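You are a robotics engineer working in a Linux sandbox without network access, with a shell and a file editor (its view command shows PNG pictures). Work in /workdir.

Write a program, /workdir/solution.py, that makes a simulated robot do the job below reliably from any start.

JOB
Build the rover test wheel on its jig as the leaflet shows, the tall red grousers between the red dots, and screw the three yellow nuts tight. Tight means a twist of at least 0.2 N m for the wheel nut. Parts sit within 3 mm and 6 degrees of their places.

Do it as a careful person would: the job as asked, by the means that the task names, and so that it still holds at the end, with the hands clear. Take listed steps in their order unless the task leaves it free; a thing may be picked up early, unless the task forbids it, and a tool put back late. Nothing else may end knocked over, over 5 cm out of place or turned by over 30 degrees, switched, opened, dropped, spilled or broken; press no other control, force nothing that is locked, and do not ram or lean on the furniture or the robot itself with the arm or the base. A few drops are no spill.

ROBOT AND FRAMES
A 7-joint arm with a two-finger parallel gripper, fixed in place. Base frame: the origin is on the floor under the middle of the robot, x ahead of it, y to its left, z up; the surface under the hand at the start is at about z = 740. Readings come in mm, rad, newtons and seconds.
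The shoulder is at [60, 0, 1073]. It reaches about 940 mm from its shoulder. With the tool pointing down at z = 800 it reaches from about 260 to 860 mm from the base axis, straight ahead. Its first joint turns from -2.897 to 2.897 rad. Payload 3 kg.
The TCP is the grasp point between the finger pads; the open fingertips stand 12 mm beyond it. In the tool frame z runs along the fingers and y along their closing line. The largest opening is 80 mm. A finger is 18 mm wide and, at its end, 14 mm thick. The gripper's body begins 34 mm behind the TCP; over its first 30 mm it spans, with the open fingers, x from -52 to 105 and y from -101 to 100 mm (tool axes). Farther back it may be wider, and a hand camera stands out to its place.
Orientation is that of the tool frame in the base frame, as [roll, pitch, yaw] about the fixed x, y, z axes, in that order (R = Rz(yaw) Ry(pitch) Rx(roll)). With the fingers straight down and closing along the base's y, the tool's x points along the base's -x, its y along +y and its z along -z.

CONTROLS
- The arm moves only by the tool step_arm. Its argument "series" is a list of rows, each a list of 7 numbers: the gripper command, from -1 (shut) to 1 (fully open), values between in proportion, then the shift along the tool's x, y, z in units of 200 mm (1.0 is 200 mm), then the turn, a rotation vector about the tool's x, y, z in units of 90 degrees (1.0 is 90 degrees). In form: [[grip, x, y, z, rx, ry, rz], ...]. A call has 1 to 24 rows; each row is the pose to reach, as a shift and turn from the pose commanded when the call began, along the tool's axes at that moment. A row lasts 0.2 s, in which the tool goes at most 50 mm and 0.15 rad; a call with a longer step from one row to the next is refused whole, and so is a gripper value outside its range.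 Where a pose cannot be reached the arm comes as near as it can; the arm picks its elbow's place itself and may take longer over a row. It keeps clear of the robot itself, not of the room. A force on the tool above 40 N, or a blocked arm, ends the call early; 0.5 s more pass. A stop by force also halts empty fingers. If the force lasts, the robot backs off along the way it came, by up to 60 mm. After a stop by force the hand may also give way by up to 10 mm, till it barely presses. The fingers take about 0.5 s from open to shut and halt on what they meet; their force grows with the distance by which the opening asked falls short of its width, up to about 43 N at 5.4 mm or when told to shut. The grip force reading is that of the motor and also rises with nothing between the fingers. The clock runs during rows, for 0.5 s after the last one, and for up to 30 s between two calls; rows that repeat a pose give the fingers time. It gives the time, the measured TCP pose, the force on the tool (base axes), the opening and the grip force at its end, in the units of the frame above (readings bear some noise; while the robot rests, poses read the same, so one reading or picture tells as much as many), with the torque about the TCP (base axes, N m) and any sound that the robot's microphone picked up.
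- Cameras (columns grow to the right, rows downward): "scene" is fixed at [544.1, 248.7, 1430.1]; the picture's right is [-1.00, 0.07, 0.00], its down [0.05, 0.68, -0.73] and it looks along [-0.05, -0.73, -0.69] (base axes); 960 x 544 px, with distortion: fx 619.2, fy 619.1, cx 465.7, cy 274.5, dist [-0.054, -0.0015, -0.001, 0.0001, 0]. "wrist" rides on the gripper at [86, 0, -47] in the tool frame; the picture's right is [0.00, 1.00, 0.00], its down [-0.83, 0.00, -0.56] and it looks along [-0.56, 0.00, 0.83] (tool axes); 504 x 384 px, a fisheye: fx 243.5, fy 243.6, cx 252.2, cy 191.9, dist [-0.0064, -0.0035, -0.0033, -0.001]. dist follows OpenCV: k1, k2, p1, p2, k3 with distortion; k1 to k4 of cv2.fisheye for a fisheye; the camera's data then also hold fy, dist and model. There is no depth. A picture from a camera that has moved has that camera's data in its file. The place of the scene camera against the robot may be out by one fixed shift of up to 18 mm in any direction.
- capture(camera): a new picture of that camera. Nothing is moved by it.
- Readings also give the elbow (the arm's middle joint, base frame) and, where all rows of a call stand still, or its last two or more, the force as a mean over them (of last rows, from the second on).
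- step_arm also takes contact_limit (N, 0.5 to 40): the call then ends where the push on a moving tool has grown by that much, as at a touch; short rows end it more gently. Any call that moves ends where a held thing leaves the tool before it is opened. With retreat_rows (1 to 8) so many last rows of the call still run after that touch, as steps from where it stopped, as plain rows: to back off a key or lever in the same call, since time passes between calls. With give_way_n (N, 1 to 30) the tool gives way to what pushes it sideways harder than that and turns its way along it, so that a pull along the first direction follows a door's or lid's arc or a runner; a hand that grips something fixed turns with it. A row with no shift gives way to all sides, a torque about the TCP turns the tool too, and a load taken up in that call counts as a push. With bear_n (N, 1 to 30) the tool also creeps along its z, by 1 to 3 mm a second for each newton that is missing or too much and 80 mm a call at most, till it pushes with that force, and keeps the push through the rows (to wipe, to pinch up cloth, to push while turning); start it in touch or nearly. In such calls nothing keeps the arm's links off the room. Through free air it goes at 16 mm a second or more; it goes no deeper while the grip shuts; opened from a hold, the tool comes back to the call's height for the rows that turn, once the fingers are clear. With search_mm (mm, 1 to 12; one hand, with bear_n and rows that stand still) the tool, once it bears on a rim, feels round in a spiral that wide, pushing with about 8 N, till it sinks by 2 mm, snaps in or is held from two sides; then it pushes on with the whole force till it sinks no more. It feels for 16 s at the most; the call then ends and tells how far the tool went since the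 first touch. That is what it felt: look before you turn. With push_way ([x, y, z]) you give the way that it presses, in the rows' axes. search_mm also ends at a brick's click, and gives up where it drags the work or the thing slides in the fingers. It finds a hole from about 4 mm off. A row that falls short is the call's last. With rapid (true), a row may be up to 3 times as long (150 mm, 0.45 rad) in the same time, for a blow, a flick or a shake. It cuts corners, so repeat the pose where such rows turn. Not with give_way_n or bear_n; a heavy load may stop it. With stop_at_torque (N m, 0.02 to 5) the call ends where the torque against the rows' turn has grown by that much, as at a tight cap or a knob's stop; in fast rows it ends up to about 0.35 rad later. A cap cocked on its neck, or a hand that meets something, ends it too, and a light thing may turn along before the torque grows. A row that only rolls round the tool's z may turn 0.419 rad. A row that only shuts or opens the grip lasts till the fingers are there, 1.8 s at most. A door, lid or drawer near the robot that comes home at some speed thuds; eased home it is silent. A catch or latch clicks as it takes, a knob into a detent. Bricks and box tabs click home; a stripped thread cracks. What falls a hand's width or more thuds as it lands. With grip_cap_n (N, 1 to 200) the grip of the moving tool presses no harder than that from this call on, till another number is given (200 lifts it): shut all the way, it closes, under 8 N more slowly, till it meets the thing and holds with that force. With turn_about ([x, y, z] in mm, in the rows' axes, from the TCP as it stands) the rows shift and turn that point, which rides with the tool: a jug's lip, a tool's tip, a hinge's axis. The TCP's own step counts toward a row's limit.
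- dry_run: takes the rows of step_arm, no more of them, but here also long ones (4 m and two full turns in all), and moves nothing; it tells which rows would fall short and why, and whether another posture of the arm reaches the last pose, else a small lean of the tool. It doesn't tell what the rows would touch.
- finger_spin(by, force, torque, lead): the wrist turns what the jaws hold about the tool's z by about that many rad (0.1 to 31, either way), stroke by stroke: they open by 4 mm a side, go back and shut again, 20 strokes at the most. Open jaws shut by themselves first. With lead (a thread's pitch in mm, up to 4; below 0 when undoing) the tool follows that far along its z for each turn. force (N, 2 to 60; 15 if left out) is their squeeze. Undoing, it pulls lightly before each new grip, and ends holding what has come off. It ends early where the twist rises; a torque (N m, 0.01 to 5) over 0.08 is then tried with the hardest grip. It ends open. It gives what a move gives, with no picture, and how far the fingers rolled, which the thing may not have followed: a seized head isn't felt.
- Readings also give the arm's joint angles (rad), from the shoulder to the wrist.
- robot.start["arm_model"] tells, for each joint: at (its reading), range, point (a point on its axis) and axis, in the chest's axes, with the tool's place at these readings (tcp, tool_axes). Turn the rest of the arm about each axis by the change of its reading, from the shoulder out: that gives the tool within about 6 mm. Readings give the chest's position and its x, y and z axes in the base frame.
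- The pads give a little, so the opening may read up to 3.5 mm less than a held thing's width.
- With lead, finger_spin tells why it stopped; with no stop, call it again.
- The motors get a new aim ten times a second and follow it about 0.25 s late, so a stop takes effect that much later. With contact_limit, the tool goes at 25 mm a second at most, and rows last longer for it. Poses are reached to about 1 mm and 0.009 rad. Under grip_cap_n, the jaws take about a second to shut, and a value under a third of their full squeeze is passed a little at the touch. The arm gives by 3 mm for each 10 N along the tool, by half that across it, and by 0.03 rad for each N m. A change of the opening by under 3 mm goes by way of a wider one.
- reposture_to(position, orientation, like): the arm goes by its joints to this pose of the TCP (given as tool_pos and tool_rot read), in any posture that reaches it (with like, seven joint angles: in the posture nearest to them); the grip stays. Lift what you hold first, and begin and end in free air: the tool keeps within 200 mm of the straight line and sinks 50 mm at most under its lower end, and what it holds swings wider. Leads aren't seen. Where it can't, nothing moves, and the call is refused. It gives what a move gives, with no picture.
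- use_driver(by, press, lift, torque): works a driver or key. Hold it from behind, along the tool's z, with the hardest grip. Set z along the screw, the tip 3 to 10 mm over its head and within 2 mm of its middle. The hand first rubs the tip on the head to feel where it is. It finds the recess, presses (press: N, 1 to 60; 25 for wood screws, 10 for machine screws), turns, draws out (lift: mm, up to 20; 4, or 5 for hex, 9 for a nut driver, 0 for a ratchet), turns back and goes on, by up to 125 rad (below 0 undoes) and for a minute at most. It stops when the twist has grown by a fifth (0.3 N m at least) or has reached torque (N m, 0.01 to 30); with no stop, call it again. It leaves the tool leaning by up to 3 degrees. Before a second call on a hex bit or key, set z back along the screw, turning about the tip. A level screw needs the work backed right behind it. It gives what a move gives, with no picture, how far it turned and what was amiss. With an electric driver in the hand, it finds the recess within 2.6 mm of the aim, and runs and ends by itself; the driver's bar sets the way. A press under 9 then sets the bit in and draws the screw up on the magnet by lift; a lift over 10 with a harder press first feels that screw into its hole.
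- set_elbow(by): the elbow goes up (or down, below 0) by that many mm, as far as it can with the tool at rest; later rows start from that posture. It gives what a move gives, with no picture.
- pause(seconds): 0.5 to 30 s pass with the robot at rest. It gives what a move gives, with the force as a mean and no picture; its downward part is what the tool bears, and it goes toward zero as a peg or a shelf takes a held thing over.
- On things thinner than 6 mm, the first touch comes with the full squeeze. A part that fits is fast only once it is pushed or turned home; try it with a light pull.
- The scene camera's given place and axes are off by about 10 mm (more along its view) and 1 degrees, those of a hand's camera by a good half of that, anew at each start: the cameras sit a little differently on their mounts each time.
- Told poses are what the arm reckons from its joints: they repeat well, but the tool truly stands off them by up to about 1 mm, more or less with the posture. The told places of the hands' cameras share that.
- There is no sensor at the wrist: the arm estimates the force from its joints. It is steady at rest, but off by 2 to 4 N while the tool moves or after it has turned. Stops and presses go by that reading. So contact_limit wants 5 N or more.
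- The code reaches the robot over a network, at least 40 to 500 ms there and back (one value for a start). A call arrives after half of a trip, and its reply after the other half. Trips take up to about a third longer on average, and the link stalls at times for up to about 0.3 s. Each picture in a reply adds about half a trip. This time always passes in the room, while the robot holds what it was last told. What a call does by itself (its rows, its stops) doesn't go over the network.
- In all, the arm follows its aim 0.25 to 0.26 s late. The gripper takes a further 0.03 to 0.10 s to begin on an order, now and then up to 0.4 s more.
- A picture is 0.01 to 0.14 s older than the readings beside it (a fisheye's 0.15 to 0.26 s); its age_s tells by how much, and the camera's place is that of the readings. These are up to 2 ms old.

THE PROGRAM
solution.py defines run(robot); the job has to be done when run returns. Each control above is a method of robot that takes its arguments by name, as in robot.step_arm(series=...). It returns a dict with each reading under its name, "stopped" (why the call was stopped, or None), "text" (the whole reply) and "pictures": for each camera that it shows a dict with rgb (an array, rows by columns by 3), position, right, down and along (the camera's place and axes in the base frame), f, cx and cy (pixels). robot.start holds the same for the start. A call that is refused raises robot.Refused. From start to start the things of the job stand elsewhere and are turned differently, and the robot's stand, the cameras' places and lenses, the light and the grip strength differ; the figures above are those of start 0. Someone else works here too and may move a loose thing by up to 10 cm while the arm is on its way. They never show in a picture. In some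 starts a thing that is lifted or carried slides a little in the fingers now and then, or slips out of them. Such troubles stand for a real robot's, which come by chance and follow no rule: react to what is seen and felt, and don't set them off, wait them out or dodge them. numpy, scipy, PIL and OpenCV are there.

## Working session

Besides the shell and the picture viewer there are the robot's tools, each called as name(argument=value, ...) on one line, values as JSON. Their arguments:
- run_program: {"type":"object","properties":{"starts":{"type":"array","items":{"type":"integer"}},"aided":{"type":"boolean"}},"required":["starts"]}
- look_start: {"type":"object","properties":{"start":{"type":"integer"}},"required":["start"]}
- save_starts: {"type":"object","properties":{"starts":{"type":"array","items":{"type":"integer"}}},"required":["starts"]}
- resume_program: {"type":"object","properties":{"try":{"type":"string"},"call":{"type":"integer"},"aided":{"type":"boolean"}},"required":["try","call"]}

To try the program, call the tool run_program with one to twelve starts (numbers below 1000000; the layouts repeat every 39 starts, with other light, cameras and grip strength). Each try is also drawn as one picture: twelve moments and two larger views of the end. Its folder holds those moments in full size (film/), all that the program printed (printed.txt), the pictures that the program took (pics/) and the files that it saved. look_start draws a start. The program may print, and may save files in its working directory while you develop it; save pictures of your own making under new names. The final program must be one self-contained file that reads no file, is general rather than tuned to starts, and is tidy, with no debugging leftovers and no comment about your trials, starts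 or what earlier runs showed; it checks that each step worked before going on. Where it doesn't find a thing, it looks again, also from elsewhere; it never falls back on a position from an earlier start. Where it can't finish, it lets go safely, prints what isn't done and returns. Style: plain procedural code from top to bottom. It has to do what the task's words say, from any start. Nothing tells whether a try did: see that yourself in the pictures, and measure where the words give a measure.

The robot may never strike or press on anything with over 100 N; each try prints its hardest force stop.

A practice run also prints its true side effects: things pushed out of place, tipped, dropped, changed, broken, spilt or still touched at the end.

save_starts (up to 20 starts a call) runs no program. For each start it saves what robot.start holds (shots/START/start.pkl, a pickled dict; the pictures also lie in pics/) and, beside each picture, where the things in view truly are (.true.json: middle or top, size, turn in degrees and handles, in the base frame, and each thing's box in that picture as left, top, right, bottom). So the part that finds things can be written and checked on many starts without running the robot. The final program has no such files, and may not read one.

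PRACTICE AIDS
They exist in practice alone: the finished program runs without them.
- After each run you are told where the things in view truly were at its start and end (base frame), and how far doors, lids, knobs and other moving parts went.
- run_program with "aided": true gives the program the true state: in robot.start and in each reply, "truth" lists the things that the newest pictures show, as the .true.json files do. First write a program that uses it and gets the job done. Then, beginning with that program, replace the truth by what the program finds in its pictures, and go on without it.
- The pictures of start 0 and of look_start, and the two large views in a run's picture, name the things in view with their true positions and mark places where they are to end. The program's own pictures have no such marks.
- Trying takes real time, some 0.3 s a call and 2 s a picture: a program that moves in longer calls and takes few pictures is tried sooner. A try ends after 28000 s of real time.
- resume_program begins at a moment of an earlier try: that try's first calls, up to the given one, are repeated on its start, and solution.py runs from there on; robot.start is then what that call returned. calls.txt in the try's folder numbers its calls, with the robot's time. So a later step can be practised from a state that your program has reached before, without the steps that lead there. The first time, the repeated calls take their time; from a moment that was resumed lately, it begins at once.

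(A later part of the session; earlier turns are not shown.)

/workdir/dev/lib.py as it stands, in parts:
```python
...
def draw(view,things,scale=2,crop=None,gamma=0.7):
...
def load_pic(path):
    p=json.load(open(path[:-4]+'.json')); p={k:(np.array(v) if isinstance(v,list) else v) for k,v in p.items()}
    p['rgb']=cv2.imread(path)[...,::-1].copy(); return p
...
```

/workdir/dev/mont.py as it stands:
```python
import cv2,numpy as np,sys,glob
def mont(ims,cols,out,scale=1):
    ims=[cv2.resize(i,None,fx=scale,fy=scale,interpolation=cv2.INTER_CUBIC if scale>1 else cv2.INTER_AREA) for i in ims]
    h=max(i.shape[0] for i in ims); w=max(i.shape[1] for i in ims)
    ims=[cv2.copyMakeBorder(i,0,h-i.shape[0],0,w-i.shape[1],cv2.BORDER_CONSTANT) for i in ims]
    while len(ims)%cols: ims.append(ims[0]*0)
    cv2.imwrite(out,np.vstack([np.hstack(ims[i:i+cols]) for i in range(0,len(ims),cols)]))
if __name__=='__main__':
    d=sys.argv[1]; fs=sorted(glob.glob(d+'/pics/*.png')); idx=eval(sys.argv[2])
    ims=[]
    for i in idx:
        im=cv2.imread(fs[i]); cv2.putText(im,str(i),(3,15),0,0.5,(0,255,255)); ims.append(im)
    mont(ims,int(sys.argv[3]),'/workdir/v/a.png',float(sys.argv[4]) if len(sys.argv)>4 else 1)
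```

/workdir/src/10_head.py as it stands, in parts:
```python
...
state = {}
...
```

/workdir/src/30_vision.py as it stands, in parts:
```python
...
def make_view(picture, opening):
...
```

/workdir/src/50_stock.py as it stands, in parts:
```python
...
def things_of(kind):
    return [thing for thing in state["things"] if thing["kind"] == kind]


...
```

run_program(starts=[0,2,18,13], aided=true)

```text
start 0: the program ran to its end; ended at 792 s after 317 calls; force stops 1, the hardest at 40 N; side effects: none; picture: runs/018_start0/film.png
truly, at the start (base frame, mm): hub flange middle [666.0, -399.0, 752.0], turned -133.0 degrees; slotted rim middle [394.0, -234.0, 765.0], turned 157.0 degrees; tall grouser middle [379.0, -509.0, 768.0], turned -55.0 degrees; low grouser middle [418.0, -475.0, 768.0], turned -55.0 degrees; low grouser middle [333.0, -535.0, 768.0], turned -55.0 degrees; tall grouser middle [375.0, -594.0, 768.0], turned -55.0 degrees; low grouser middle [457.0, -529.0, 768.0], turned -55.0 degrees; low grouser middle [415.0, -559.0, 768.0], turned -55.0 degrees; tall grouser middle [499.0, -588.0, 768.0], turned -55.0 degrees; low grouser middle [454.0, -614.0, 768.0], turned -55.0 degrees; low grouser middle [411.0, -644.0, 768.0], turned -55.0 degrees; keeper disc middle [640.0, -209.0, 748.0], turned -23.0 degrees; wheel nut middle [380.0, -426.0, 759.0], turned 55.0 degrees; wheel nut middle [335.0, -447.0, 759.0], turned 35.0 degrees; wheel nut middle [290.0, -479.0, 759.0], turned 35.0 degrees
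truly, at the end (base frame, mm): slotted rim middle [532.0, -368.0, 803.0], turned 105.0 degrees; tall grouser middle [549.0, -303.0, 805.0], turned 75.0 degrees; low grouser middle [475.0, -342.0, 805.0], turned 157.0 degrees; low grouser middle [538.0, -429.0, 805.0], turned -84.0 degrees; tall grouser middle [467.0, -386.0, 805.0], turned -165.0 degrees; low grouser middle [505.0, -312.0, 805.0], turned 115.0 degrees; low grouser middle [582.0, -333.0, 805.0], turned 36.0 degrees; tall grouser middle [579.0, -416.0, 805.0], turned -45.0 degrees; low grouser middle [593.0, -373.0, 805.0], turned -4.0 degrees; low grouser middle [496.0, -419.0, 805.0], turned -124.0 degrees; keeper disc middle [532.0, -370.0, 836.0], turned -15.0 degrees; wheel nut middle [554.0, -392.0, 845.0], turned -98.0 degrees; wheel nut middle [540.0, -338.0, 847.0], turned 162.0 degrees; wheel nut middle [501.0, -377.0, 845.0], turned -151.0 degrees; parts board middle [396.0, -533.0, 748.0], turned -145.0 degrees; wheel leaflet middle [741.0, -578.0, 873.0], turned -138.0 degrees
Not done: low grouser

start 2: the program ran to its end; ended at 825 s after 307 calls; force stops 0; side effects: none; picture: runs/018_start2/film.png
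truly, at the start (base frame, mm): hub flange middle [557.0, 599.0, 752.0], turned -126.0 degrees; slotted rim middle [360.0, 365.0, 765.0], turned 67.0 degrees; tall grouser middle [588.0, 309.0, 768.0], turned 50.0 degrees; low grouser middle [544.0, 338.0, 768.0], turned 50.0 degrees; low grouser middle [624.0, 271.0, 768.0], turned 50.0 degrees; tall grouser middle [671.0, 326.0, 768.0], turned 50.0 degrees; low grouser middle [588.0, 389.0, 768.0], turned 50.0 degrees; low grouser middle [627.0, 356.0, 768.0], turned 50.0 degrees; tall grouser middle [634.0, 445.0, 768.0], turned 50.0 degrees; low grouser middle [671.0, 407.0, 768.0], turned 50.0 degrees; low grouser middle [710.0, 373.0, 768.0], turned 50.0 degrees; keeper disc middle [362.0, 677.0, 748.0], turned 10.0 degrees; wheel nut middle [496.0, 286.0, 759.0], turned 140.0 degrees; wheel nut middle [538.0, 250.0, 759.0], turned 140.0 degrees; wheel nut middle [576.0, 227.0, 759.0], turned 150.0 degrees; sample tin middle [677.0, 175.0, 757.0], turned -38.0 degrees
truly, at the end (base frame, mm): slotted rim middle [476.0, 496.0, 803.0], turned -44.0 degrees; tall grouser middle [411.0, 512.0, 805.0], turned 166.0 degrees; low grouser middle [481.0, 557.0, 805.0], turned 87.0 degrees; low grouser middle [421.0, 469.0, 805.0], turned -154.0 degrees; tall grouser middle [497.0, 350.0, 747.0], turned -56.0 degrees; low grouser middle [450.0, 440.0, 805.0], turned -114.0 degrees; low grouser middle [440.0, 545.0, 805.0], turned 126.0 degrees; tall grouser middle [523.0, 544.0, 805.0], turned 46.0 degrees; low grouser middle [537.0, 502.0, 805.0], turned 5.0 degrees; low grouser middle [527.0, 461.0, 805.0], turned -34.0 degrees; keeper disc middle [476.0, 497.0, 836.0], turned -45.0 degrees; wheel nut middle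 [498.0, 519.0, 845.0], turned -112.0 degrees; wheel nut middle [444.0, 505.0, 845.0], turned 53.0 degrees; wheel nut middle [483.0, 465.0, 845.0], turned -10.0 degrees; parts board middle [606.0, 331.0, 748.0], turned -40.0 degrees; wheel leaflet middle [689.0, 710.0, 873.0], turned -45.0 degrees
Not done: tall grouser

start 18: the program ran to its end; ended at 73 s after 30 calls; force stops 0; side effects: none; picture: runs/018_start18/film.png
truly, at the start (base frame, mm): hub flange middle [331.0, 406.0, 752.0], turned 37.0 degrees; slotted rim middle [122.0, 467.0, 765.0], turned -155.0 degrees; tall grouser middle [553.0, 358.0, 768.0], turned 63.0 degrees; low grouser middle [504.0, 377.0, 768.0], turned 63.0 degrees; low grouser middle [596.0, 329.0, 768.0], turned 63.0 degrees; tall grouser middle [630.0, 393.0, 768.0], turned 63.0 degrees; low grouser middle [535.0, 436.0, 768.0], turned 63.0 degrees; low grouser middle [581.0, 412.0, 768.0], turned 63.0 degrees; tall grouser middle [568.0, 501.0, 768.0], turned 63.0 degrees; low grouser middle [612.0, 472.0, 768.0], turned 63.0 degrees; low grouser middle [658.0, 448.0, 768.0], turned 63.0 degrees; keeper disc middle [393.0, 818.0, 748.0], turned 145.0 degrees; wheel nut middle [464.0, 328.0, 759.0], turned -84.0 degrees; wheel nut middle [509.0, 298.0, 759.0], turned -95.0 degrees; wheel nut middle [580.0, 250.0, 759.0], turned 11.0 degrees
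truly, at the end (base frame, mm): hub flange middle [441.0, 531.0, 782.0], turned 75.0 degrees; slotted rim middle [122.0, 467.0, 765.0], turned -155.0 degrees; tall grouser middle [553.0, 358.0, 768.0], turned 63.0 degrees; low grouser middle [504.0, 377.0, 768.0], turned 63.0 degrees; low grouser middle [596.0, 329.0, 768.0], turned 63.0 degrees; tall grouser middle [630.0, 393.0, 768.0], turned 63.0 degrees; low grouser middle [535.0, 436.0, 768.0], turned 63.0 degrees; low grouser middle [581.0, 412.0, 768.0], turned 63.0 degrees; tall grouser middle [568.0, 501.0, 768.0], turned 63.0 degrees; low grouser middle [612.0, 472.0, 768.0], turned 63.0 degrees; low grouser middle [658.0, 448.0, 768.0], turned 63.0 degrees; keeper disc middle [393.0, 818.0, 748.0], turned 145.0 degrees; wheel nut middle [464.0, 328.0, 759.0], turned -84.0 degrees; wheel nut middle [509.0, 298.0, 759.0], turned -95.0 degrees; wheel nut middle [580.0, 250.0, 759.0], turned 11.0 degrees; parts board middle [566.0, 383.0, 748.0], turned -27.0 degrees
Not done: slotted rim

start 13: the program ran to its end; ended at 91 s after 34 calls; force stops 0; side effects: none; picture: runs/018_start13/film.png
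truly, at the start (base frame, mm): hub flange middle [602.0, 637.0, 752.0], turned -40.0 degrees; slotted rim middle [334.0, 428.0, 765.0], turned 134.0 degrees; tall grouser middle [633.0, 341.0, 768.0], turned 46.0 degrees; low grouser middle [591.0, 373.0, 768.0], turned 46.0 degrees; low grouser middle [667.0, 301.0, 768.0], turned 46.0 degrees; tall grouser middle [717.0, 354.0, 768.0], turned 46.0 degrees; low grouser middle [638.0, 422.0, 768.0], turned 46.0 degrees; low grouser middle [675.0, 386.0, 768.0], turned 46.0 degrees; tall grouser middle [688.0, 474.0, 768.0], turned 46.0 degrees; low grouser middle [722.0, 434.0, 768.0], turned 46.0 degrees; low grouser middle [759.0, 398.0, 768.0], turned 46.0 degrees; keeper disc middle [401.0, 740.0, 748.0], turned -67.0 degrees; wheel nut middle [540.0, 324.0, 759.0], turned 136.0 degrees; wheel nut middle [567.0, 277.0, 759.0], turned 46.0 degrees; wheel nut middle [620.0, 248.0, 759.0], turned 136.0 degrees; sample tin middle [774.0, 148.0, 757.0], turned -57.0 degrees
truly, at the end (base frame, mm): hub flange middle [510.0, 531.0, 782.0], turned 75.0 degrees; slotted rim middle [334.0, 428.0, 765.0], turned 134.0 degrees; tall grouser middle [633.0, 341.0, 768.0], turned 46.0 degrees; low grouser middle [591.0, 373.0, 768.0], turned 46.0 degrees; low grouser middle [667.0, 301.0, 768.0], turned 46.0 degrees; tall grouser middle [717.0, 354.0, 768.0], turned 46.0 degrees; low grouser middle [638.0, 422.0, 768.0], turned 46.0 degrees; low grouser middle [675.0, 386.0, 768.0], turned 46.0 degrees; tall grouser middle [688.0, 474.0, 768.0], turned 46.0 degrees; low grouser middle [722.0, 434.0, 768.0], turned 46.0 degrees; low grouser middle [759.0, 398.0, 768.0], turned 46.0 degrees; keeper disc middle [401.0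, 740.0, 748.0], turned -67.0 degrees; wheel nut middle [540.0, 324.0, 759.0], turned 136.0 degrees; wheel nut middle [567.0, 277.0, 759.0], turned 46.0 degrees; wheel nut middle [620.0, 248.0, 759.0], turned 136.0 degrees; parts board middle [653.0, 362.0, 748.0], turned -44.0 degrees
Not done: hub flange
```

```bash
cd /workdir/runs; grep -v "     \. " 018_start0/log.txt | grep -vE "found|plan|=====" | cut -c1-170 | sed 's/  */ /g'
```

```text
[7 12.4 14] TRUE wheel leaflet [741.0, -578.0, 873.0] yaw -138.0 tilt 0 in tool [-234.5 -29.5 -60.5]
[11 20.3 30] mount [ 2.22 -3.39 10.56 -0.23 0.62 -0.65] [(0.72, [0.12, -0.15, -0.23]), (0.67, [-0.06, 0.05, -0.47]), (0.71, [0.03, 0.01, 0.4]), (0.75, [0.06, -0.01, -0.0
[11 20.3 30] jig [ 531.64 -367.89 791.2 ] yaw -44.6 tilt 0.1 q 0.72
[17 53.0 79] confirm flange [ 665.84 -398.24 749.5 ] yaw 77.8 tilt 0.1 q 0.81 [-1. -0.68 -0.74 0.01 0.02 -0.14]
[19 57.9 82] at grip [ 0.37 -0.42 0.25 -0.09 0.11 -0.14]
[23 65.1 92] TRUE hub flange [532.0, -368.0, 872.0] yaw -15.0 tilt 0 in tool [ 0. -0.3 8.6]
[23 65.1 92] hold 0.70 [-0.15 0.18 0.32 -0.13 -0.33 0.14] slid 0.70 [-0.17 0.17 0.35 -0.13 -0.33 0.17]
[24 66.8 93] over [-0.3 -0.28 78.93] [-0.22 0.11 -0.01] rise 21.2
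[26 71.0 98] in [ 0.15 -0.19 20.92]
[29 73.8 101] TRUE hub flange [532.0, -369.0, 782.0] yaw -15.0 tilt 0 in tool [-0.1 -1.1 80.3]
[29 73.8 102] seated? flange home 0.72 [ 0. -0.42 -0.31 0.05 0.17 0.17] high 0.73 [ 0.16 0.37 -0.34 -0.23 -0.33 0.24] -> 0.5 mm 0.2 deg
[31 77.7 106] confirm rim [ 393.79 -232.67 763. ] yaw 6.9 tilt 0.2 q 0.80 [ 0.39 1.28 -0.62 0.05 -0.08 -0.07]
[33 82.5 109] at grip [-0.09 0.43 0.47 0.01 -0. -0.09]
[36 87.6 117] TRUE slotted rim [530.0, -368.0, 884.0] yaw 105.0 tilt 0 in tool [ 1. -51.5 18.3]
[36 87.6 117] hold 0.75 [ 0.39 0.43 -0.23 -0.11 -0.11 -0.33] slid 0.38 [-0.16 -0.18 1.63 -0.04 1.7 -0.01]
[37 89.3 119] over [ 0.63 0.45 71.68] [0.11 0. 0.09] rise 0.0
[39 93.9 126] in [-0.33 -0.42 -0.32]
[42 96.9 131] TRUE slotted rim [531.0, -370.0, 803.0] yaw 105.0 tilt 0 in tool [ 1.8 -51.7 69.4]
[42 96.9 131] seated? rim home 0.78 [-0.23 -0.5 -0.85 0.06 -0.06 -0.01] high 0.78 [ 0.2 -0.47 -0.86 0.09 -0.01 -0.01] -> 1.0 mm 0.1 deg
[44 102.0 136] confirm tall [ 378.91 -507.8 766.47] yaw -54.1 tilt 0.1 q 0.65 [-1.25 0.47 -0.06 0. -0.01 -0.38]
[46 106.8 139] at grip [-0.17 -0.75 -0.43 0.04 0.23 0.02]
[50 114.2 150] TRUE tall grouser [548.0, -303.0, 865.0] yaw 76.0 tilt 0 in tool [ 4.5 0.2 15.6]
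[50 114.2 150] hold 0.76 [-0.92 0.06 -0.21 0.08 -0.8 0.04] slid 0.77 [-0.66 0.07 -0.37 0.11 -1.38 0.07]
[50 114.2 150] rim 0.78 [-0.16 -0.6 0.08 0.01 0. -0.07]
[51 116.1 152] over [-0.06 -0.3 49.46] [ 0.18 -0.3 -0.16] rise 0.0
[53 119.9 158] in [0.52 0.4 0.34]
[56 122.6 162] TRUE tall grouser [549.0, -305.0, 805.0] yaw 75.0 tilt 1 in tool [ 2.8 -1.2 67.1]
[56 122.6 162] seated? tall home 0.54 [-0.03 -0.17 -0.32 0.02 0.01 -0.71] high 0.58 [-0.26 0.3 6.2 0.01 1.06 -0.82] -> 0.4 mm 0.7 deg
[58 128.4 167] confirm tall [ 499.05 -586.45 766.64] yaw -53.9 tilt 0.1 q 0.63 [-1.03 -0.02 -0.01 0.01 0. -1.5 ]
[60 133.2 170] at grip [-0.17 -0.34 -0.05 0.13 -0. -0.23]
[63 138.1 177] TRUE tall grouser [579.0, -418.0, 864.0] yaw -45.0 tilt 0 in tool [ 2.9 -0.7 16.5]
[63 138.1 178] hold 0.76 [-0.9 0.11 -0.4 0.06 -0.86 0.07] slid 0.77 [-0.78 0.11 -0.37 0.1 -1.32 0.11]
[63 138.1 178] rim 0.78 [-0.12 0.08 0.07 -0.01 -0. 0.2 ]
[64 140.1 180] over [ 0.33 -0.32 48.84] [ 0. -0.27 -0.1 ] rise 0.0
[66 143.8 184] in [ 0.03 -0.12 0.54]
[69 146.6 188] TRUE tall grouser [579.0, -417.0, 805.0] yaw -44.0 tilt 1 in tool [ 1.9 -1.1 65.5]
[69 146.6 188] seated? tall home 0.54 [-0.04 0.18 -0.49 -0.15 0.12 -0.3 ] high 0.55 [ 0.03 -0.12 -0.96 -0.44 0.17 -0.16] -> 0.5 mm 0.4 deg
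[72 154.0 194] confirm tall [ 376.3 -593.89 766.51] yaw -54.2 tilt 0.1 q 0.64 [ 0.14 -0.3 -0.07 0.02 0. -0.29]
[74 158.8 198] at grip [ 0.18 -0.13 0.31 -0.03 -0.11 0.1 ]
[77 164.9 208] TRUE tall grouser [466.0, -387.0, 864.0] yaw -165.0 tilt 0 in tool [-4.7 -0.2 15.4]
[77 164.9 208] hold 0.54 [-0.35 0.28 0.17 0.04 0.07 -0.38] slid 0.50 [ 0.23 0.33 -1.02 0.08 -0.42 -0.45]
[77 164.9 208] rim 0.67 [ 0.46 0.98 0.13 -0.01 0.01 -0.03]
[78 166.6 210] over [ 0.45 0.34 48.93] [ 0.13 0.2 -0.45] rise 0.0
[80 170.4 214] in [-0.64 -0.41 -0.17]
[83 173.2 217] TRUE tall grouser [466.0, -387.0, 805.0] yaw -165.0 tilt 0 in tool [-3.9 -0.5 65.5]
[83 173.2 217] seated? tall home 0.62 [ 0.1 -0.38 0.03 -0.1 -0.07 0.29] high 0.64 [-0.62 0.47 0.68 0.19 1.78 0.11] -> 0.4 mm 0.3 deg
[85 176.5 221] confirm low [ 414.55 -470.07 766.49] yaw -51.4 tilt 0.1 q 0.43 [-5.16 -1.06 0. 0. 0.01 2. ]
[87 181.4 224] at grip [-0.02 -0.34 -0.51 0.02 0.11 -0.1 ]
[90 187.1 232] TRUE low grouser [592.0, -372.0, 866.0] yaw -5.0 tilt 0 in tool [-0.3 0.4 18.9]
[90 187.1 232] hold 0.41 [-0.21 0.09 -1.23 -0.13 0.88 0.02] slid 0.47 [ 2.92 -0.02 -2.49 -0.34 -4.36 -0.52]
[90 187.1 232] rim 0.74 [ 0.02 -1.02 0.04 0.02 0.03 -0.02]
[92 190.5 237] TRUE low grouser [581.0, -333.0, 865.0] yaw 35.0 tilt 1 in tool [-0.4 0.6 18.7]
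[92 190.5 237] hold 0.43 [ 0.34 0.04 -0.21 0.03 -2.83 0.16] slid 0.46 [ 2.3 0.05 -0.98 0.08 -4.63 -0.02]
[92 190.5 237] rim 0.73 [ 0.25 0.27 0.04 -0.01 0.03 0.06]
[95 199.7 249] TRUE low grouser [476.0, -344.0, 865.0] yaw 156.0 tilt 3 in tool [-1.2 0.7 18.4]
[95 199.7 250] hold 0.46 [ 0.67 -0.01 -0.27 0.07 -0.48 0.24] slid 0.46 [ 1.91 0.03 -0.79 0.11 -1.55 0.15]
[95 199.7 250] rim 0.76 [ 0.02 0.86 -0.01 -0.04 0.01 0.04]
[97 204.1 256] TRUE low grouser [498.0, -420.0, 864.0] yaw -124.0 tilt 3 in tool [-1.5 -1.1 18.8]
[97 204.1 256] hold 0.42 [ 0.53 0.14 -0.21 0.09 -0.56 0.01] slid 0.45 [ 1.42 0.17 -0.58 0.11 -1.37 -0.18]
[97 204.1 256] rim 0.75 [-0.56 -0.15 0.07 -0.01 -0.02 -0.09]
[99 209.6 264] TRUE low grouser [593.0, -372.0, 864.0] yaw -4.0 tilt 3 in tool [ 0.2 -0.4 18.7]
[99 209.6 264] hold 0.47 [ 0.29 -0.14 -0.07 -0.08 -0.44 -0.09] slid 0.49 [-0.33 -0.12 -1.05 -0.09 1.76 -0.35]
[99 209.6 265] rim 0.73 [ 0.29 -1.14 0.02 0.02 0.03 -0.01]
[102 217.7 276] TRUE low grouser [475.0, -346.0, 864.0] yaw 156.0 tilt 4 in tool [-2.1 0.7 18.6]
[102 217.7 276] hold 0.45 [ 0.23 0.01 -0.19 -0.09 -0.03 0.03] slid 0.45 [ 0.64 0.04 -0.38 -0.05 -0.37 -0.02]
[102 217.7 276] rim 0.77 [ 0.2 1.16 0.01 -0.04 0.01 0.07]
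[104 221.3 279] TROUBLE low
[106 223.8 282] TRUE low grouser [475.0, -343.0, 805.0] yaw 157.0 tilt 0 in tool [ 3. -12.8 101.8]
[114 242.4 299] confirm low [ 455.9 -526.59 766.72] yaw -54.8 tilt 0.1 q 0.58 [-2.33 -0.24 0.02 0.01 0. -2.02]
[116 247.2 302] at grip [-0.87 -0.58 -0.08 0.16 -0.11 -0.36]
[120 256.0 316] TRUE low grouser [504.0, -311.0, 865.0] yaw 116.0 tilt 0 in tool [-8.1 -0.8 15.6]
[120 256.0 316] hold 0.47 [ 0.38 -0.03 0.75 -0.24 1.06 -0.63] slid 0.50 [ 0.69 -0.08 3.32 -0.47 1.11 -0.78]
[120 256.0 316] rim 0.68 [-0.13 0.32 -0.02 -0.01 0. 0.01]
[121 257.8 319] over [-0.33 0.03 48.95] [-0.15 0.17 -0.25] rise 0.0
[123 261.5 327] in [ 0.17 -0.57 -0.35]
[126 264.3 331] TRUE low grouser [505.0, -313.0, 805.0] yaw 115.0 tilt 0 in tool [-7.5 0.1 67.2]
[126 264.3 331] seated? low home 0.46 [ 0.08 0.44 -0.3 -0.26 0.36 0.57] high 0.45 [-0.05 0.53 0.19 1.62 1.2 -0.42] -> 0.5 mm 0.7 deg
[128 268.7 335] confirm low [ 414.25 -557.96 766.61] yaw -54.8 tilt 0.1 q 0.52 [-0.79 -0.31 0.01 0. -0.01 -0.79]
[130 273.5 339] at grip [ 0.24 0.2 0.11 -0.08 0.06 -0.35]
[134 281.0 351] hold 0.80 [-0.52 0.07 -0.39 0.06 -0.52 0.03] slid 0.82 [ 0.94 0.06 -1.39 0.05 -2.34 0.02]
[134 281.0 351] rim 0.79 [-0.3 -0.15 -0.22 -0. 0.01 -0.11]
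[135 283.0 353] over [ 0.85 0.25 48.75] [-0.09 -0.17 -0.22] rise 0.0
[137 286.8 360] in [ 0.79 -0.62 0.25]
[140 289.5 364] TRUE low grouser [582.0, -334.0, 805.0] yaw 36.0 tilt 0 in tool [ 9.5 -1.5 66. ]
[140 289.5 364] seated? low home 0.59 [ 0.07 -0.62 -0.28 0.07 -0.07 -0.2 ] high 0.57 [ 0. -0.61 -0.34 -0.11 -0.45 -0.13] -> 0.7 mm 0.2 deg
[142 294.2 368] confirm low [ 453.36 -612.42 766.66] yaw -54.0 tilt 0.1 q 0.62 [-1.05 -0.57 -0.01 0.01 -0.01 -1.07]
[144 299.0 372] at grip [ 0.49 0. -0.13 -0.07 0.23 -0.27]
[147 305.4 382] TRUE low grouser [593.0, -373.0, 864.0] yaw -5.0 tilt 0 in tool [ 8.3 -1.2 15.8]
[147 305.4 382] hold 0.80 [-0.41 0.08 -0.22 0.12 -0.37 0.03] slid 0.80 [-0.3 0.08 -0.39 0.12 -0.42 0.06]
[147 305.4 382] rim 0.79 [-0.21 -0.11 -0.11 -0. -0. -0.21]
[148 307.1 384] over [ 0.19 -0.35 49.86] [ 0.15 -0.3 0. ] rise 0.0
[150 310.9 389] in [ 0.79 -0.25 0.16]
[153 313.7 393] TRUE low grouser [593.0, -374.0, 805.0] yaw -5.0 tilt 0 in tool [ 7.7 -0.8 66.2]
[153 313.7 393] seated? low home 0.58 [-0.03 0.05 0.17 -0.07 -0.05 -0.18] high 0.58 [ 0.05 -0.21 0.45 -0.41 -0.45 -0.12] -> 0.2 mm 0.2 deg
[155 318.2 397] confirm low [ 333.82 -534.16 766.82] yaw -54.8 tilt 0.1 q 0.53 [-0.88 0.83 -0.04 -0.01 0. -1.46]
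[157 323.1 400] at grip [-0.16 0.05 0.62 -0.11 0.23 -0.17]
[160 328.2 409] TRUE low grouser [536.0, -429.0, 863.0] yaw -84.0 tilt 0 in tool [ 9.6 -0.5 16. ]
[160 328.2 410] hold 0.81 [ 0.08 0.01 0.08 0.02 -0.16 -0.01] slid 0.60 [ 2.51 0.01 3.16 0.06 -10.54 0.03]
[160 328.2 410] rim 0.75 [-0.26 0.17 0.05 -0.02 0. -0.02]
[161 329.9 412] over [ 0.23 -0.19 48.58] [-0.19 -0.07 -0.35] rise 0.0
[163 333.7 418] in [0.53 0.11 0.98]
[166 336.8 422] TRUE low grouser [537.0, -430.0, 805.0] yaw -84.0 tilt 0 in tool [ 9. 0.2 66.4]
[166 336.8 422] seated? low home 0.40 [ 0.62 -0.03 -0.11 0.04 0.14 0.11] high 0.25 [ 0.24 -0.2 7.84 -0.8 -1.24 0.5 ] -> 0.6 mm 0.2 deg
[168 340.9 426] TRUE shipping label [342.0, -773.0, 815.0] yaw -135.0 tilt 0 in tool [ -51.4 -133.9 29.7]
[168 340.9 426] confirm low [ 410.91 -642.26 766.77] yaw -54.8 tilt 0.1 q 0.58 [-2.12 -0.56 -0.03 -0. -0.01 -1.11]
[170 345.7 430] at grip [ 0.19 -0.4 -0.23 0.24 -0. -0.35]
[173 350.8 438] TRUE low grouser [494.0, -420.0, 865.0] yaw -124.0 tilt 0 in tool [ 7.7 0.3 15.6]
[173 350.8 438] hold 0.76 [-0.9 0.06 -0.25 0.17 -0.8 0.06] slid 0.68 [ 0.79 0.08 -0.27 0.35 -5.01 0.22]
[173 350.8 438] rim 0.77 [ 0.05 0.39 -0.12 -0. 0. 0.07]
[174 352.7 440] over [-0.57 -0.34 48.88] [-0.03 0.15 -0.31] rise 0.0
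[176 356.5 448] in [ 0.13 -0.14 0.48]
[179 359.1 452] TRUE slotted rim [532.0, -368.0, 803.0] yaw 105.0 tilt 0 in tool [68.9 2. 68.4]
[179 359.1 452] TRUE tall grouser [549.0, -303.0, 805.0] yaw 75.0 tilt 1 in tool [132.3 -20.4 67.4]
[179 359.1 452] TRUE low grouser [496.0, -419.0, 805.0] yaw -124.0 tilt 0 in tool [ 6.5 0.9 65.4]
[179 359.1 452] seated? low home 0.49 [ 0.53 -0.09 -0.43 0.01 0.11 1.04] high 0.56 [ 0.1 -0.38 -0.73 -0.83 -0.2 1.13] -> 0.7 mm 1.4 deg
[182 366.0 457] confirm keeper [ 639.05 -208.3 746.53] yaw 66.9 tilt 0.1 q 0.81 [ 0.48 -0.99 -0.97 0.05 0.01 0.02]
[184 371.1 460] at grip [-0.38 -0.46 -0.52 0.05 0.23 0.27]
[187 376.2 467] TRUE keeper disc [532.0, -369.0, 869.0] yaw -15.0 tilt 0 in tool [ 0.5 -0.8 9. ]
[187 376.2 467] hold 0.67 [-0.03 0.23 0.33 -0.15 -0.12 -0.06] slid 0.67 [-0.04 0.23 0.34 -0.15 -0.13 -0.08]
[188 378.1 469] over [-0.27 0.28 20.55] [-0.12 0.02 -0.06] rise 0.0
[190 380.7 472] in [ 0.03 -0.82 0.45]
[193 383.4 476] TRUE keeper disc [532.0, -370.0, 837.0] yaw -15.0 tilt 0 in tool [ 0.4 -1.5 60.7]
[193 383.4 476] seated? keeper home 0.74 [-0.12 -0.63 -0.76 -0.09 0.1 -0.03] high 0.74 [-0.68 -0.04 -0.76 0.09 0.11 -0.02] -> 1.0 mm 0.1 deg
[195 387.3 480] confirm nut [ 378.22 -425.24 758.58] yaw 18.1 tilt 0.0 q 0.50 [-0.99 1. -0.05 0. 0.01 8.14]
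[198 394.2 485] at grip [-0.18 0.03 -0.42 -0.09 0. -0.24]
[202 401.8 498] TRUE wheel nut [553.0, -390.0, 871.0] yaw -172.0 tilt 0 in tool [-1.1 1. 12.8]
[202 401.8 499] hold 0.39 [-1.04 -0.03 0.49 -0.04 0.85 0. ] slid 0.64 [-3.76 0.05 2.2 -0.03 2.33 0.01]
[205 411.2 515] TRUE wheel nut [556.0, -390.0, 873.0] yaw -67.0 tilt 2 in tool [-2.2 0.9 13.3]
[205 411.2 515] hold 0.62 [ 0.01 0.12 0.05 0.03 -0.14 -0.01] slid 0.62 [-0.01 0.12 0.07 0.04 -0.15 -0.02]
[206 413.2 517] over [-1.08 0.03 10.79] [ 0.13 -0.1 -0.28] rise 0.0
[208 419.2 527] in [-0.62 -1.78 -1.1 ]
[236 534.7 698] TRUE wheel nut [554.0, -392.0, 845.0] yaw -99.0 tilt 0 in tool [-0.6 0.4 63.9]
[236 534.7 698] seated? nut home 0.41 [ 0.06 0.14 -0.99 -0.06 -0.23 0.05] high 0.47 [ 0.91 -0.16 -1.68 -0.34 -1.95 0.06] -> 1.8 mm 2.0 deg
[238 539.4 703] confirm nut [ 336.95 -448.07 753.43] yaw 0.3 tilt 0.0 q 0.51 [ 2.21 -1.9 0.06 0. -0. -0.12]
[240 544.3 706] at grip [ 0.29 -0.2 0.13 0.21 -0. -0.01]
[243 549.6 715] TRUE wheel nut [538.0, -335.0, 876.0] yaw 21.0 tilt 1 in tool [ 1.2 -0.7 6.8]
[243 549.6 715] hold 0.29 [-1.15 -0.04 -0.5 0.12 -0.59 0. ] slid 0.67 [ 0.58 0.24 -2.98 0.74 2.27 0. ]
[245 553.8 721] TRUE wheel nut [540.0, -335.0, 873.0] yaw -54.0 tilt 2 in tool [1.7 0.8 7. ]
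[245 553.8 721] hold 0.61 [ 0.41 0.05 -0.22 0.09 -0.24 -0.01] slid 0.61 [ 0.69 0.08 -0.37 0.17 -0.27 -0.02]
[246 555.6 723] over [ 0.24 -0.74 10.62] [-0.11 -0.28 -0.36] rise 0.0
[247 557.0 724] in [ 0.04 -0.49 0.52]
[274 628.8 828] TRUE wheel nut [540.0, -338.0, 847.0] yaw 162.0 tilt 0 in tool [-2. 0.6 59.4]
[274 628.8 828] seated? nut home 0.51 [ 0.39 -0.13 -0.21 -0.01 -0.18 0.03] high 0.61 [ 0.53 -0.98 -1.14 1.16 2.35 0.03] -> 2.0 mm 2.6 deg
[276 633.6 833] TRUE sample tin [210.0, -571.0, 757.0] yaw -128.0 tilt 0 in tool [118.5 -29.8 74.3]
[276 633.6 833] confirm nut [ 288.71 -479.15 758.41] yaw 2.4 tilt 0.0 q 0.54 [-1.88 0.21 -0.1 -0. 0. -2.1 ]
[278 638.5 836] at grip [ 0.42 -0.26 0.41 -0.03 0. -0.2 ]
[281 644.6 845] TRUE wheel nut [499.0, -376.0, 871.0] yaw 139.0 tilt 0 in tool [-2. 0.8 11.8]
[281 644.6 845] hold 0.47 [-1.42 0.16 0.23 -0.02 0.11 -0. ] slid 0.67 [-3.71 0.17 1.63 0.14 1.15 -0. ]
[284 654.0 857] TRUE wheel nut [501.0, -375.0, 873.0] yaw -117.0 tilt 1 in tool [-3. 0.1 11.4]
[284 654.0 857] hold 0.65 [-0.22 0.02 0.16 -0.04 0.8 0. ] slid 0.65 [-0.43 0.02 0.25 -0.04 0.89 -0. ]
[285 655.6 859] over [-0.13 -0.27 10.64] [-0.18 0.1 0.09] rise 0.0
[287 658.3 862] in [-0.54 -1.83 -1.25]
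[315 788.0 1085] TRUE wheel nut [501.0, -377.0, 845.0] yaw -151.0 tilt 0 in tool [ 0.4 1.1 63.7]
[315 788.0 1085] seated? nut home 0.49 [-0.17 0.56 -1.12 -0.06 -0.06 0.05] high 0.49 [-0.15 0.08 -1.49 -0.15 -0.44 0.14] -> 1.3 mm 0.1 deg
```

```bash
cd /workdir/runs; for s in 18 13; do echo == $s; grep -v "     \. " 018_start$s/log.txt | grep -vE "found (ta|lo|nu)" | cut -c1-170 | sed 's/  */ /g'; done; echo == 2; grep -B22 -A8 TROUBLE 018_start2/log.txt | cut -c1-220| sed 's/  */ /g'
```

```text
== 18
[7 12.8 13] TRUE wheel leaflet [678.0, 680.0, 873.0] yaw -49.0 tilt 0 in tool [-206. -104.6 -49.2]
[11 20.3 28] mount [ 2.8 2.52 6.09 -0.44 -0.13 -0.69] [(0.74, [0.06, 0.1, -0.04]), (0.7, [0.04, 0.08, -0.18]), (0.73, [0.05, -0.01, 0.2]), (0.77, [0.09, -0.06, -0.18])
[11 20.3 28] jig [439.9 531.14 791.7 ] yaw 45.4 tilt 0.1 q 0.75
[11 20.3 32] found leaflet [660.78 669.17 874.24] yaw 40.7 tilt 30.0 q 0.67
[15 35.7 48] found keeper [390.82 814.1 747.92] yaw -3.5 tilt 0.1 q 0.68
[15 35.7 49] found flange [331.9 404.57 749.87] yaw 7.3 tilt 0.1 q 0.76
[15 35.7 51] found board [566.53 382.94 742.35] yaw 62.9 tilt 0.1 q 0.58
[15 35.7 67] ===== flange [331.9 404.57 749.87] yaw 7.3 tilt 0.1 q 0.00
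[15 35.7 67] plan flange [331.9 404.57 749.87] yaw 7.3 tilt 0.1 q 0.00 cost 2.1 [ 28. 0. -37. 413.]
[15 35.7 68] plan flange [331.9 404.57 749.87] yaw 7.3 tilt 0.1 q 0.00 cost 2.1 [ 28. 0. -37. 413.]
[17 52.2 77] confirm flange [331.02 405.76 749.58] yaw 7.2 tilt 0.0 q 0.79 [-0.73 1.29 -0.29 -0.02 0.01 -0.13]
[17 52.2 78] plan flange [331.02 405.76 749.58] yaw 7.2 tilt 0.0 q 0.00 cost 2.1 [ 28. 0. -37. 413.]
[19 57.0 80] at grip [ 0.43 -0.17 0.33 0.05 -0.23 -0. ]
[22 61.7 87] TRUE hub flange [440.0, 530.0, 872.0] yaw 75.0 tilt 0 in tool [-0.3 0.3 9. ]
[22 61.7 87] hold 0.64 [-0.34 -0.09 -0.37 -0.2 0. -0.18] slid 0.61 [-0.31 -0.09 -0.42 -0.22 -0.1 -0.21]
[23 63.5 88] over [-0.3 0.82 78.79] [0.34 0.17 0. ] rise 21.9
[25 67.3 93] in [-0.1 -0.08 22.29]
[28 70.0 97] TRUE hub flange [441.0, 531.0, 782.0] yaw 75.0 tilt 0 in tool [-0.8 -0.5 81.3]
[28 70.0 97] seated? flange home 0.71 [ 0.83 0.15 -0.43 0. 0.03 0.04] high 0.71 [ 0.74 -0.42 -0.57 0.21 0.01 0.14] -> 0.9 mm 0.0 deg
== 13
[11 19.4 29] mount [ -3.03 2.37 -14.54 -0.3 0.26 -0.38] [(0.73, [-0.13, -0.0, -0.04]), (0.65, [0.14, -0.04, -0.47]), (0.74, [0.01, -0.07, 0.25]), (0.77, [0.02, -0.
[11 19.4 29] jig [510.18 531.67 792.63] yaw 45.3 tilt 0.1 q 0.73
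[11 19.4 34] found leaflet [741.77 705.85 874.21] yaw 45.6 tilt 30.0 q 0.67
[15 34.9 47] found rim [334.91 427.05 765.32] yaw -15.5 tilt 0.1 q 0.66
[15 34.9 48] found keeper [399.85 738.63 748.44] yaw 23.5 tilt 0.1 q 0.77
[15 34.9 50] found flange [601.54 636.98 750.84] yaw 50.7 tilt 0.0 q 0.79
[15 34.9 52] found board [652.39 361.77 742.21] yaw 46.5 tilt 0.0 q 0.72
[15 34.9 69] ===== flange [601.54 636.98 750.84] yaw 50.7 tilt 0.0 q 0.00
[15 34.9 69] plan flange [601.54 636.98 750.84] yaw 50.7 tilt 0.0 q 0.00 cost 9.6 [ 28. 15. 133. 710.]
[15 34.9 69] plan flange [601.54 636.98 750.84] yaw 50.7 tilt 0.0 q 0.00 cost 9.6 [ 28. 15. 133. 710.]
[18 55.2 81] TRUE wheel leaflet [756.0, 720.0, 873.0] yaw -45.0 tilt 0 in tool [170.2 65.3 -7. ]
[18 55.2 81] confirm flange [602.24 636.91 750.7 ] yaw 50.7 tilt 0.1 q 0.77 [ 0.39 -0.59 -0.14 -0. 0.01 0.03]
[18 55.2 81] plan flange [602.24 636.91 750.7 ] yaw 50.7 tilt 0.1 q 0.00 cost 9.4 [ 28. 15. 133. 711.]
[20 59.6 84] at grip [-0.09 0.18 -0.18 -0.21 0.01 0.03]
[24 70.3 98] TRUE hub flange [510.0, 532.0, 871.0] yaw 75.0 tilt 0 in tool [-2.7 0.4 10.7]
[24 70.3 98] hold 0.64 [ 0.28 0.08 0.37 0.07 -0.42 0.22] slid 0.65 [ 0.24 0.09 0.46 0.06 -0.53 0.32]
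[26 73.5 101] TROUBLE flange
[28 76.0 103] TRUE hub flange [510.0, 531.0, 782.0] yaw 75.0 tilt 0 in tool [ -0.9 -0. 124.3]
== 2
[74 144.4 193] . [673.9, 329.4, 810.3] F [0.0, 0.1, 0.5] op 16.1 0.1 q [ 0.1 0.9 0.5 1.6 -0.5 0.8 -3.3] 
[75 146.4 194] . [673.1, 328.9, 784.7] F [-0.7, -0.5, -0.1] op 16.1 0.1 q [ 0.1 0.9 0.5 1.5 -0.5 0.8 -3.2] 
[75 146.4 194] at grip [-0.54 -0.36 0.12 0.02 -0.17 -0.09]
[76 147.3 196] . [673.2, 328.9, 784.9] F [-0.8, -0.5, 0.0] op 2.2 41.9 q [ 0.1 0.9 0.5 1.5 -0.5 0.8 -3.2] 
[77 152.4 202] . [493.1, 426.6, 881.3] F [1.3, 0.1, -0.8] op 2.2 41.9 q [ 0.5 0.4 0.2 2. -0.2 0.7 -1. ] 
[78 153.2 204] . [493.3, 426.4, 881.3] F [1.5, 0.3, -0.8] op 2.2 42.1 q [ 0.5 0.4 0.2 2. -0.2 0.7 -1. ] 
[79 153.2 205] TRUE tall grouser [492.0, 430.0, 865.0] yaw -74.0 tilt 0 in tool [-3.8 0.3 16.3]
[79 153.2 205] hold 0.52 [-0.15 0.07 0.29 -0.08 -0.12 -0.65] slid 0.62 [-4.62 -0.53 7.51 0.13 -5.68 1.26]
[79 153.2 205] rim 0.69 [-0.32 -0.04 0.03 -0. 0. 0.02]
[80 155.3 207] . [494.0, 422.4, 890.4] F [1.8, -0.1, 0.0] op 2.2 41.9 q [ 0.6 0.4 0.2 2. -0.2 0.8 -0.9] 
[81 155.3 208] TRUE tall grouser [493.0, 425.0, 873.0] yaw -73.0 tilt 6 in tool [-4.5 0.2 17. ]
[81 155.3 208] hold 0.62 [-0.12 -0. 0.06 0.04 0.05 0.09] slid 0.64 [-1.82 -0.09 2.31 0.04 -0.79 0.02]
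[81 155.3 208] rim 0.70 [ 0.18 -0.4 -0.01 0. 0. -0. ]
[82 156.9 210] . [494.4, 422.5, 879.1] F [0.6, -0.4, 0.6] op 2.2 41.7 q [ 0.6 0.5 0.2 2. -0.2 0.8 -0.9] 
[82 156.9 210] over [-0.32 -0.2 48.62] [-0.36 0.13 0.06] rise 0.0
[83 158.3 212] . [494.9, 422.6, 869.2] F [0.3, -1.4, -0.7] op 2.2 42.2 q [ 0.6 0.5 0.2 2. -0.2 0.8 -0.9] stopped in row 4: the force on the tool changed by as much as was asked; the commanded pose now lies on th
[84 159.6 215] . [495.2, 422.5, 868.9] F [-1.5, -0.5, 2.7] op 2.2 42.2 q [ 0.6 0.5 0.2 2. -0.2 0.8 -0.9] stopped in row 4: the force on the tool changed by as much as was asked; the commanded pose now lies on th
[84 159.6 215] in [ 0.4 0.13 38.61]
[85 160.5 216] . [495.0, 422.4, 867.6] F [-0.8, -0.5, 0.4] op 16.1 0.1 q [ 0.6 0.5 0.2 2. -0.2 0.8 -0.9] 
[86 162.1 218] . [494.7, 422.3, 918.2] F [-2.0, 1.0, -0.8] op 16.1 0.1 q [ 0.6 0.4 0.2 1.9 -0.2 0.9 -0.9] 
[87 162.1 219] TRUE tall grouser [497.0, 350.0, 746.0] yaw -56.0 tilt 91 in tool [ 52.7 16.2 178.5]
[87 162.1 219] seated? tall home 0.00 [ 0.16 0.45 0.57 -0.1 0.04 -0.07] high 0.00 [ 0.39 0.19 0.94 -0.15 -0.79 -0.04] -> 0.7 mm 0.1 deg
[87 162.1 219] TROUBLE tall
[88 167.9 223] . [487.2, 448.8, 905.4] F [-0.2, 4.6, 1.0] op 80.0 0.1 q [ 0.8 0.4 -0. 1.9 0. 0.8 1.1] 
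[90 172.5 226] . [487.5, 448.2, 905.9] F [-1.8, 2.0, -0.6] op 80.0 0.0 q [ 0.6 0.4 0.3 1.9 -0.2 0.8 -0.8] 
[92 177.1 231] . [487.7, 448.7, 906.2] F [-1.5, 0.4, -0.8] op 80.0 0.0 q [ 0.3 0.5 0.6 1.9 -0.4 0.8 -2.5] 
[93 177.1 233] ===== low [587.58 389.15 767.38] yaw 50.9 tilt 0.1 q 0.00
[93 177.1 233] plan low [587.58 389.15 767.38] yaw 50.9 tilt 0.1 q 0.00 cost 3.1 [ 26. 0. 56. 573.]
[93 177.1 233] plan low [587.58 389.15 767.38] yaw 50.9 tilt 0.1 q 0.00 cost 3.1 [ 26. 0. 56. 573.]
[94 182.5 236] . [587.3, 388.7, 848.6] F [-2.0, 1.1, -1.4] op 38.8 0.2 q [ 0.4 0.6 0.3 1.8 -0.3 0.8 -1.6] 
[95 182.5 238] confirm low [587.97 388.09 767.43] yaw 50.3 tilt 0.1 q 0.48 [-0.58 -0.84 0.04 0. -0. -0.57]
```

```bash
cd /workdir/runs; cat > ../dev/L.sh <<'E'
#!/bin/bash
# L.sh run from to
awk -v a=$2 -v b=$3 '{n=substr($1,2)+0; if(n>=a&&n<=b)print}' /workdir/runs/$1/log.txt | sed -E 's/^\[([0-9]+) [0-9.]+ [0-9]+\]/\1/; s/ q \[[^]]*\]//; s/  */ /g; s/stopped in row ([0-9]+): the force on the tool changed by as much as was asked[^{]*/TOUCH r\1 /; s/, / /g' | cut -c1-${4:-200}
E
chmod +x ../dev/L.sh; ../dev/L.sh 018_start0 206 234; echo; ../dev/L.sh 018_start0 246 273; grep -m1 -A0 "commanded pose now" 018_start0/log.txt | cut -c100-
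```

```text
206 . [555.0 -387.1 875.9] F [-0.5 0.7 0.5] op 24.2 42.9 
206 over [-1.08 0.03 10.79] [ 0.13 -0.1 -0.28] rise 0.0
207 . [556.5 -387.6 869.4] F [-1.2 0.3 0.5] op 24.2 42.7 TOUCH r4 
208 . [555.5 -388.8 864.0] F [-0.9 -1.0 0.3] op 24.2 43.1 stopped in row 2: it sank and bears again or is held from two sides; the commanded pose is now the measured one {'the tool went since the firs
208 in [-0.62 -1.78 -1.1 ]
209 . [555.5 -388.7 863.9] F [-0.3 0.1 -0.5] op 34.1 0.1 
210 . [554.7 -388.6 863.7] F [1.7 -3.5 2.4] op 34.1 0.0 
211 . [554.3 -390.4 864.4] F [0.2 -7.3 3.1] op 24.4 42.9 
212 . [554.2 -391.1 863.6] F [-3.6 0.1 -2.4] op 24.2 42.3 
213 . [554.2 -391.1 863.6] F [-2.3 3.6 -2.7] op 34.1 0.1 
214 . [555.3 -388.1 863.0] F [-0.1 0.2 0.5] op 34.1 0.1 
215 . [554.1 -390.5 863.2] F [-0.6 -2.9 0.9] op 24.6 43.1 
216 . [554.4 -390.9 862.5] F [-4.5 -1.4 -3.7] op 24.6 43.0 
217 . [554.5 -390.8 862.5] F [-2.8 3.2 -3.5] op 33.4 0.1 
218 . [555.5 -389.1 862.1] F [-0.5 0.3 -0.3] op 33.4 0.1 
219 . [554.6 -390.6 862.4] F [-2.2 -3.6 -0.3] op 24.6 43.0 
220 . [554.6 -390.8 862.3] F [-4.9 -0.2 -1.0] op 24.2 43.3 
221 . [554.6 -390.8 862.3] F [-1.7 3.2 -3.7] op 34.1 0.0 
222 . [555.2 -388.8 861.5] F [0.4 -0.8 -1.3] op 34.1 0.0 
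223 . [554.2 -390.7 861.6] F [-0.7 -4.3 -0.9] op 24.4 43.1 
224 . [554.5 -390.7 861.0] F [-5.2 -0.3 -3.1] op 24.2 43.1 
225 . [554.5 -390.7 860.9] F [-3.5 3.7 -2.7] op 34.1 0.1 
226 . [555.7 -388.3 860.9] F [0.2 1.4 -0.3] op 34.1 0.0 
227 . [554.4 -390.5 861.0] F [-1.1 -2.9 0.5] op 24.6 42.3 
228 . [554.3 -390.9 860.4] F [-3.5 -1.6 -2.4] op 24.6 42.7 
229 . [555.1 -389.1 860.3] F [-2.1 0.9 -2.6] op 33.7 0.0 
230 . [555.2 -388.8 860.4] F [0.5 -1.9 0.7] op 33.7 0.0 
231 . [554.3 -390.3 859.9] F [-1.4 -4.4 0.8] op 24.4 42.8 
232 . [554.7 -391.7 858.7] F [-1.4 0.5 -1.0] op 38.1 0.0 {'fingers rolled': 12.566 'strokes': 5}
233 . [554.1 -390.9 858.7] F [-1.3 2.1 -2.0] op 38.1 0.0 the twist at the wrist rose to the torque asked for {'fingers rolled': 0.82 'strokes': 2}
234 . [554.1 -390.9 858.7] F [-1.3 2.0 -2.0] op 38.1 0.0 

246 . [539.3 -338.3 870.1] F [0.2 0.1 0.2] op 24.6 43.0 
246 over [ 0.24 -0.74 10.62] [-0.11 -0.28 -0.36] rise 0.0
247 . [539.1 -338.0 860.0] F [0.0 -1.5 0.8] op 24.6 43.6 
247 in [ 0.04 -0.49 0.52]
248 . [539.0 -337.4 859.7] F [-0.2 1.2 -0.7] op 33.7 0.2 
249 . [538.9 -337.5 859.7] F [2.0 -2.2 1.0] op 33.7 0.1 
250 . [540.0 -337.2 859.9] F [1.6 -0.8 1.6] op 24.9 43.8 
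251 . [539.8 -337.2 858.7] F [-0.8 3.0 -2.2] op 24.4 43.1 
252 . [539.4 -337.4 858.7] F [-1.3 3.8 -2.2] op 33.4 0.1 
253 . [539.3 -337.5 859.0] F [-0.3 -0.5 1.2] op 33.4 0.0 
254 . [539.4 -337.1 859.1] F [0.1 1.7 0.8] op 24.4 42.9 
255 . [539.7 -337.6 858.6] F [0.1 4.4 -2.7] op 24.2 43.3 
256 . [539.6 -337.6 858.6] F [-2.3 3.9 -2.9] op 34.1 0.0 
257 . [540.0 -337.4 858.2] F [0.8 0.6 0.4] op 34.1 0.1 
258 . [539.9 -337.2 858.1] F [0.5 1.9 0.9] op 24.9 42.8 
259 . [539.9 -337.3 857.3] F [-0.5 2.3 -4.3] op 24.6 43.0 
260 . [539.7 -337.3 857.2] F [-1.6 2.1 -4.2] op 33.7 0.1 
261 . [539.7 -337.7 857.1] F [0.6 -0.5 -0.7] op 33.7 0.0 
262 . [540.0 -337.1 857.2] F [1.6 1.9 -0.8] op 24.9 43.1 
263 . [540.2 -337.5 856.1] F [-1.0 2.5 -2.0] op 24.4 43.2 
264 . [540.0 -337.4 856.1] F [-2.0 2.1 -3.0] op 33.4 0.1 
265 . [538.7 -337.5 856.7] F [1.0 0.2 0.3] op 33.4 0.1 
266 . [539.2 -337.0 856.6] F [-1.1 2.2 1.1] op 24.4 43.0 
267 . [539.8 -337.6 856.0] F [-2.0 2.4 -3.0] op 24.2 43.0 
268 . [539.6 -337.6 855.9] F [-3.9 2.3 -3.1] op 34.1 0.1 
269 . [539.3 -337.5 856.3] F [0.2 -1.6 0.8] op 34.1 0.1 stopped in row 13: the force on the tool passed its limit at 40 N (the readings are from after the stop); the commanded pose is now the measured
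270 . [539.9 -337.2 856.2] F [1.3 -0.2 0.7] op 24.4 42.6 {'stops so far': '1 the hardest at 40 N'}
271 . [539.5 -337.7 856.2] F [-2.5 0.8 -0.5] op 38.3 0.0 the twist at the wrist rose to the torque asked for {'stops so far': '1 the hardest at 40 N' 'fingers rolled': 2.705 'strokes': 3}
272 . [539.5 -337.7 856.3] F [-2.5 0.9 -0.5] op 38.3 0.0 {'stops so far': '1 the hardest at 40 N'}
273 . [539.5 -337.6 906.4] F [-1.7 0.0 -0.9] op 38.3 0.1 {'stops so far': '1 the hardest at 40 N'}
  0.4  0.8  1.2] stopped in row 4: the force on the tool changed by as much as was asked; the commanded pose now lies on the row's line, as far along as the tool got 
```

```bash
cd /workdir/dev; cat >> lib.py <<'E'
def dumps(run):
    out={}
    with open(f'/workdir/runs/{run}/views.pkl','rb') as f:
        while True:
            try: d=pickle.load(f)
            except EOFError: break
            out[d['n']]=d
    fs=[f for f in sorted(glob.glob(f'/workdir/runs/{run}/pics/*.png'),key=lambda f:int(f.split('/')[-1].split('_')[0])) if '/000_' not in f]
    for d,f in zip(out.values(),fs): d['file']=f
    return out
def view_at(D,n):
    state.update(D[n]); return make_view(load_pic(D[n]['file']),D[n]['opening'])
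E
cat > tt.py <<'E'
from lib import *
ims=[]
for run,ns in (('018_start0',(77,90,120,134,202,281)),('018_start2',(79,))):
    D=dumps(run)
    for n in ns:
        v=view_at(D,n); t=dict(kind=state['held']['kind'],pose=v['tool']@state['hold'])
        ims.append(draw(v,[t],3,420))
D=dumps('018_start0'); v=view_at(D,85); t=min(things_of('low'),key=lambda t:norm(t['pose'][:2,3]-v['tool'][:2,3])); ims.append(draw(v,[t],3,420))
mont(ims,4,'/workdir/v/a.png')
E
python3 tt.py
```

```text
(no output)
```

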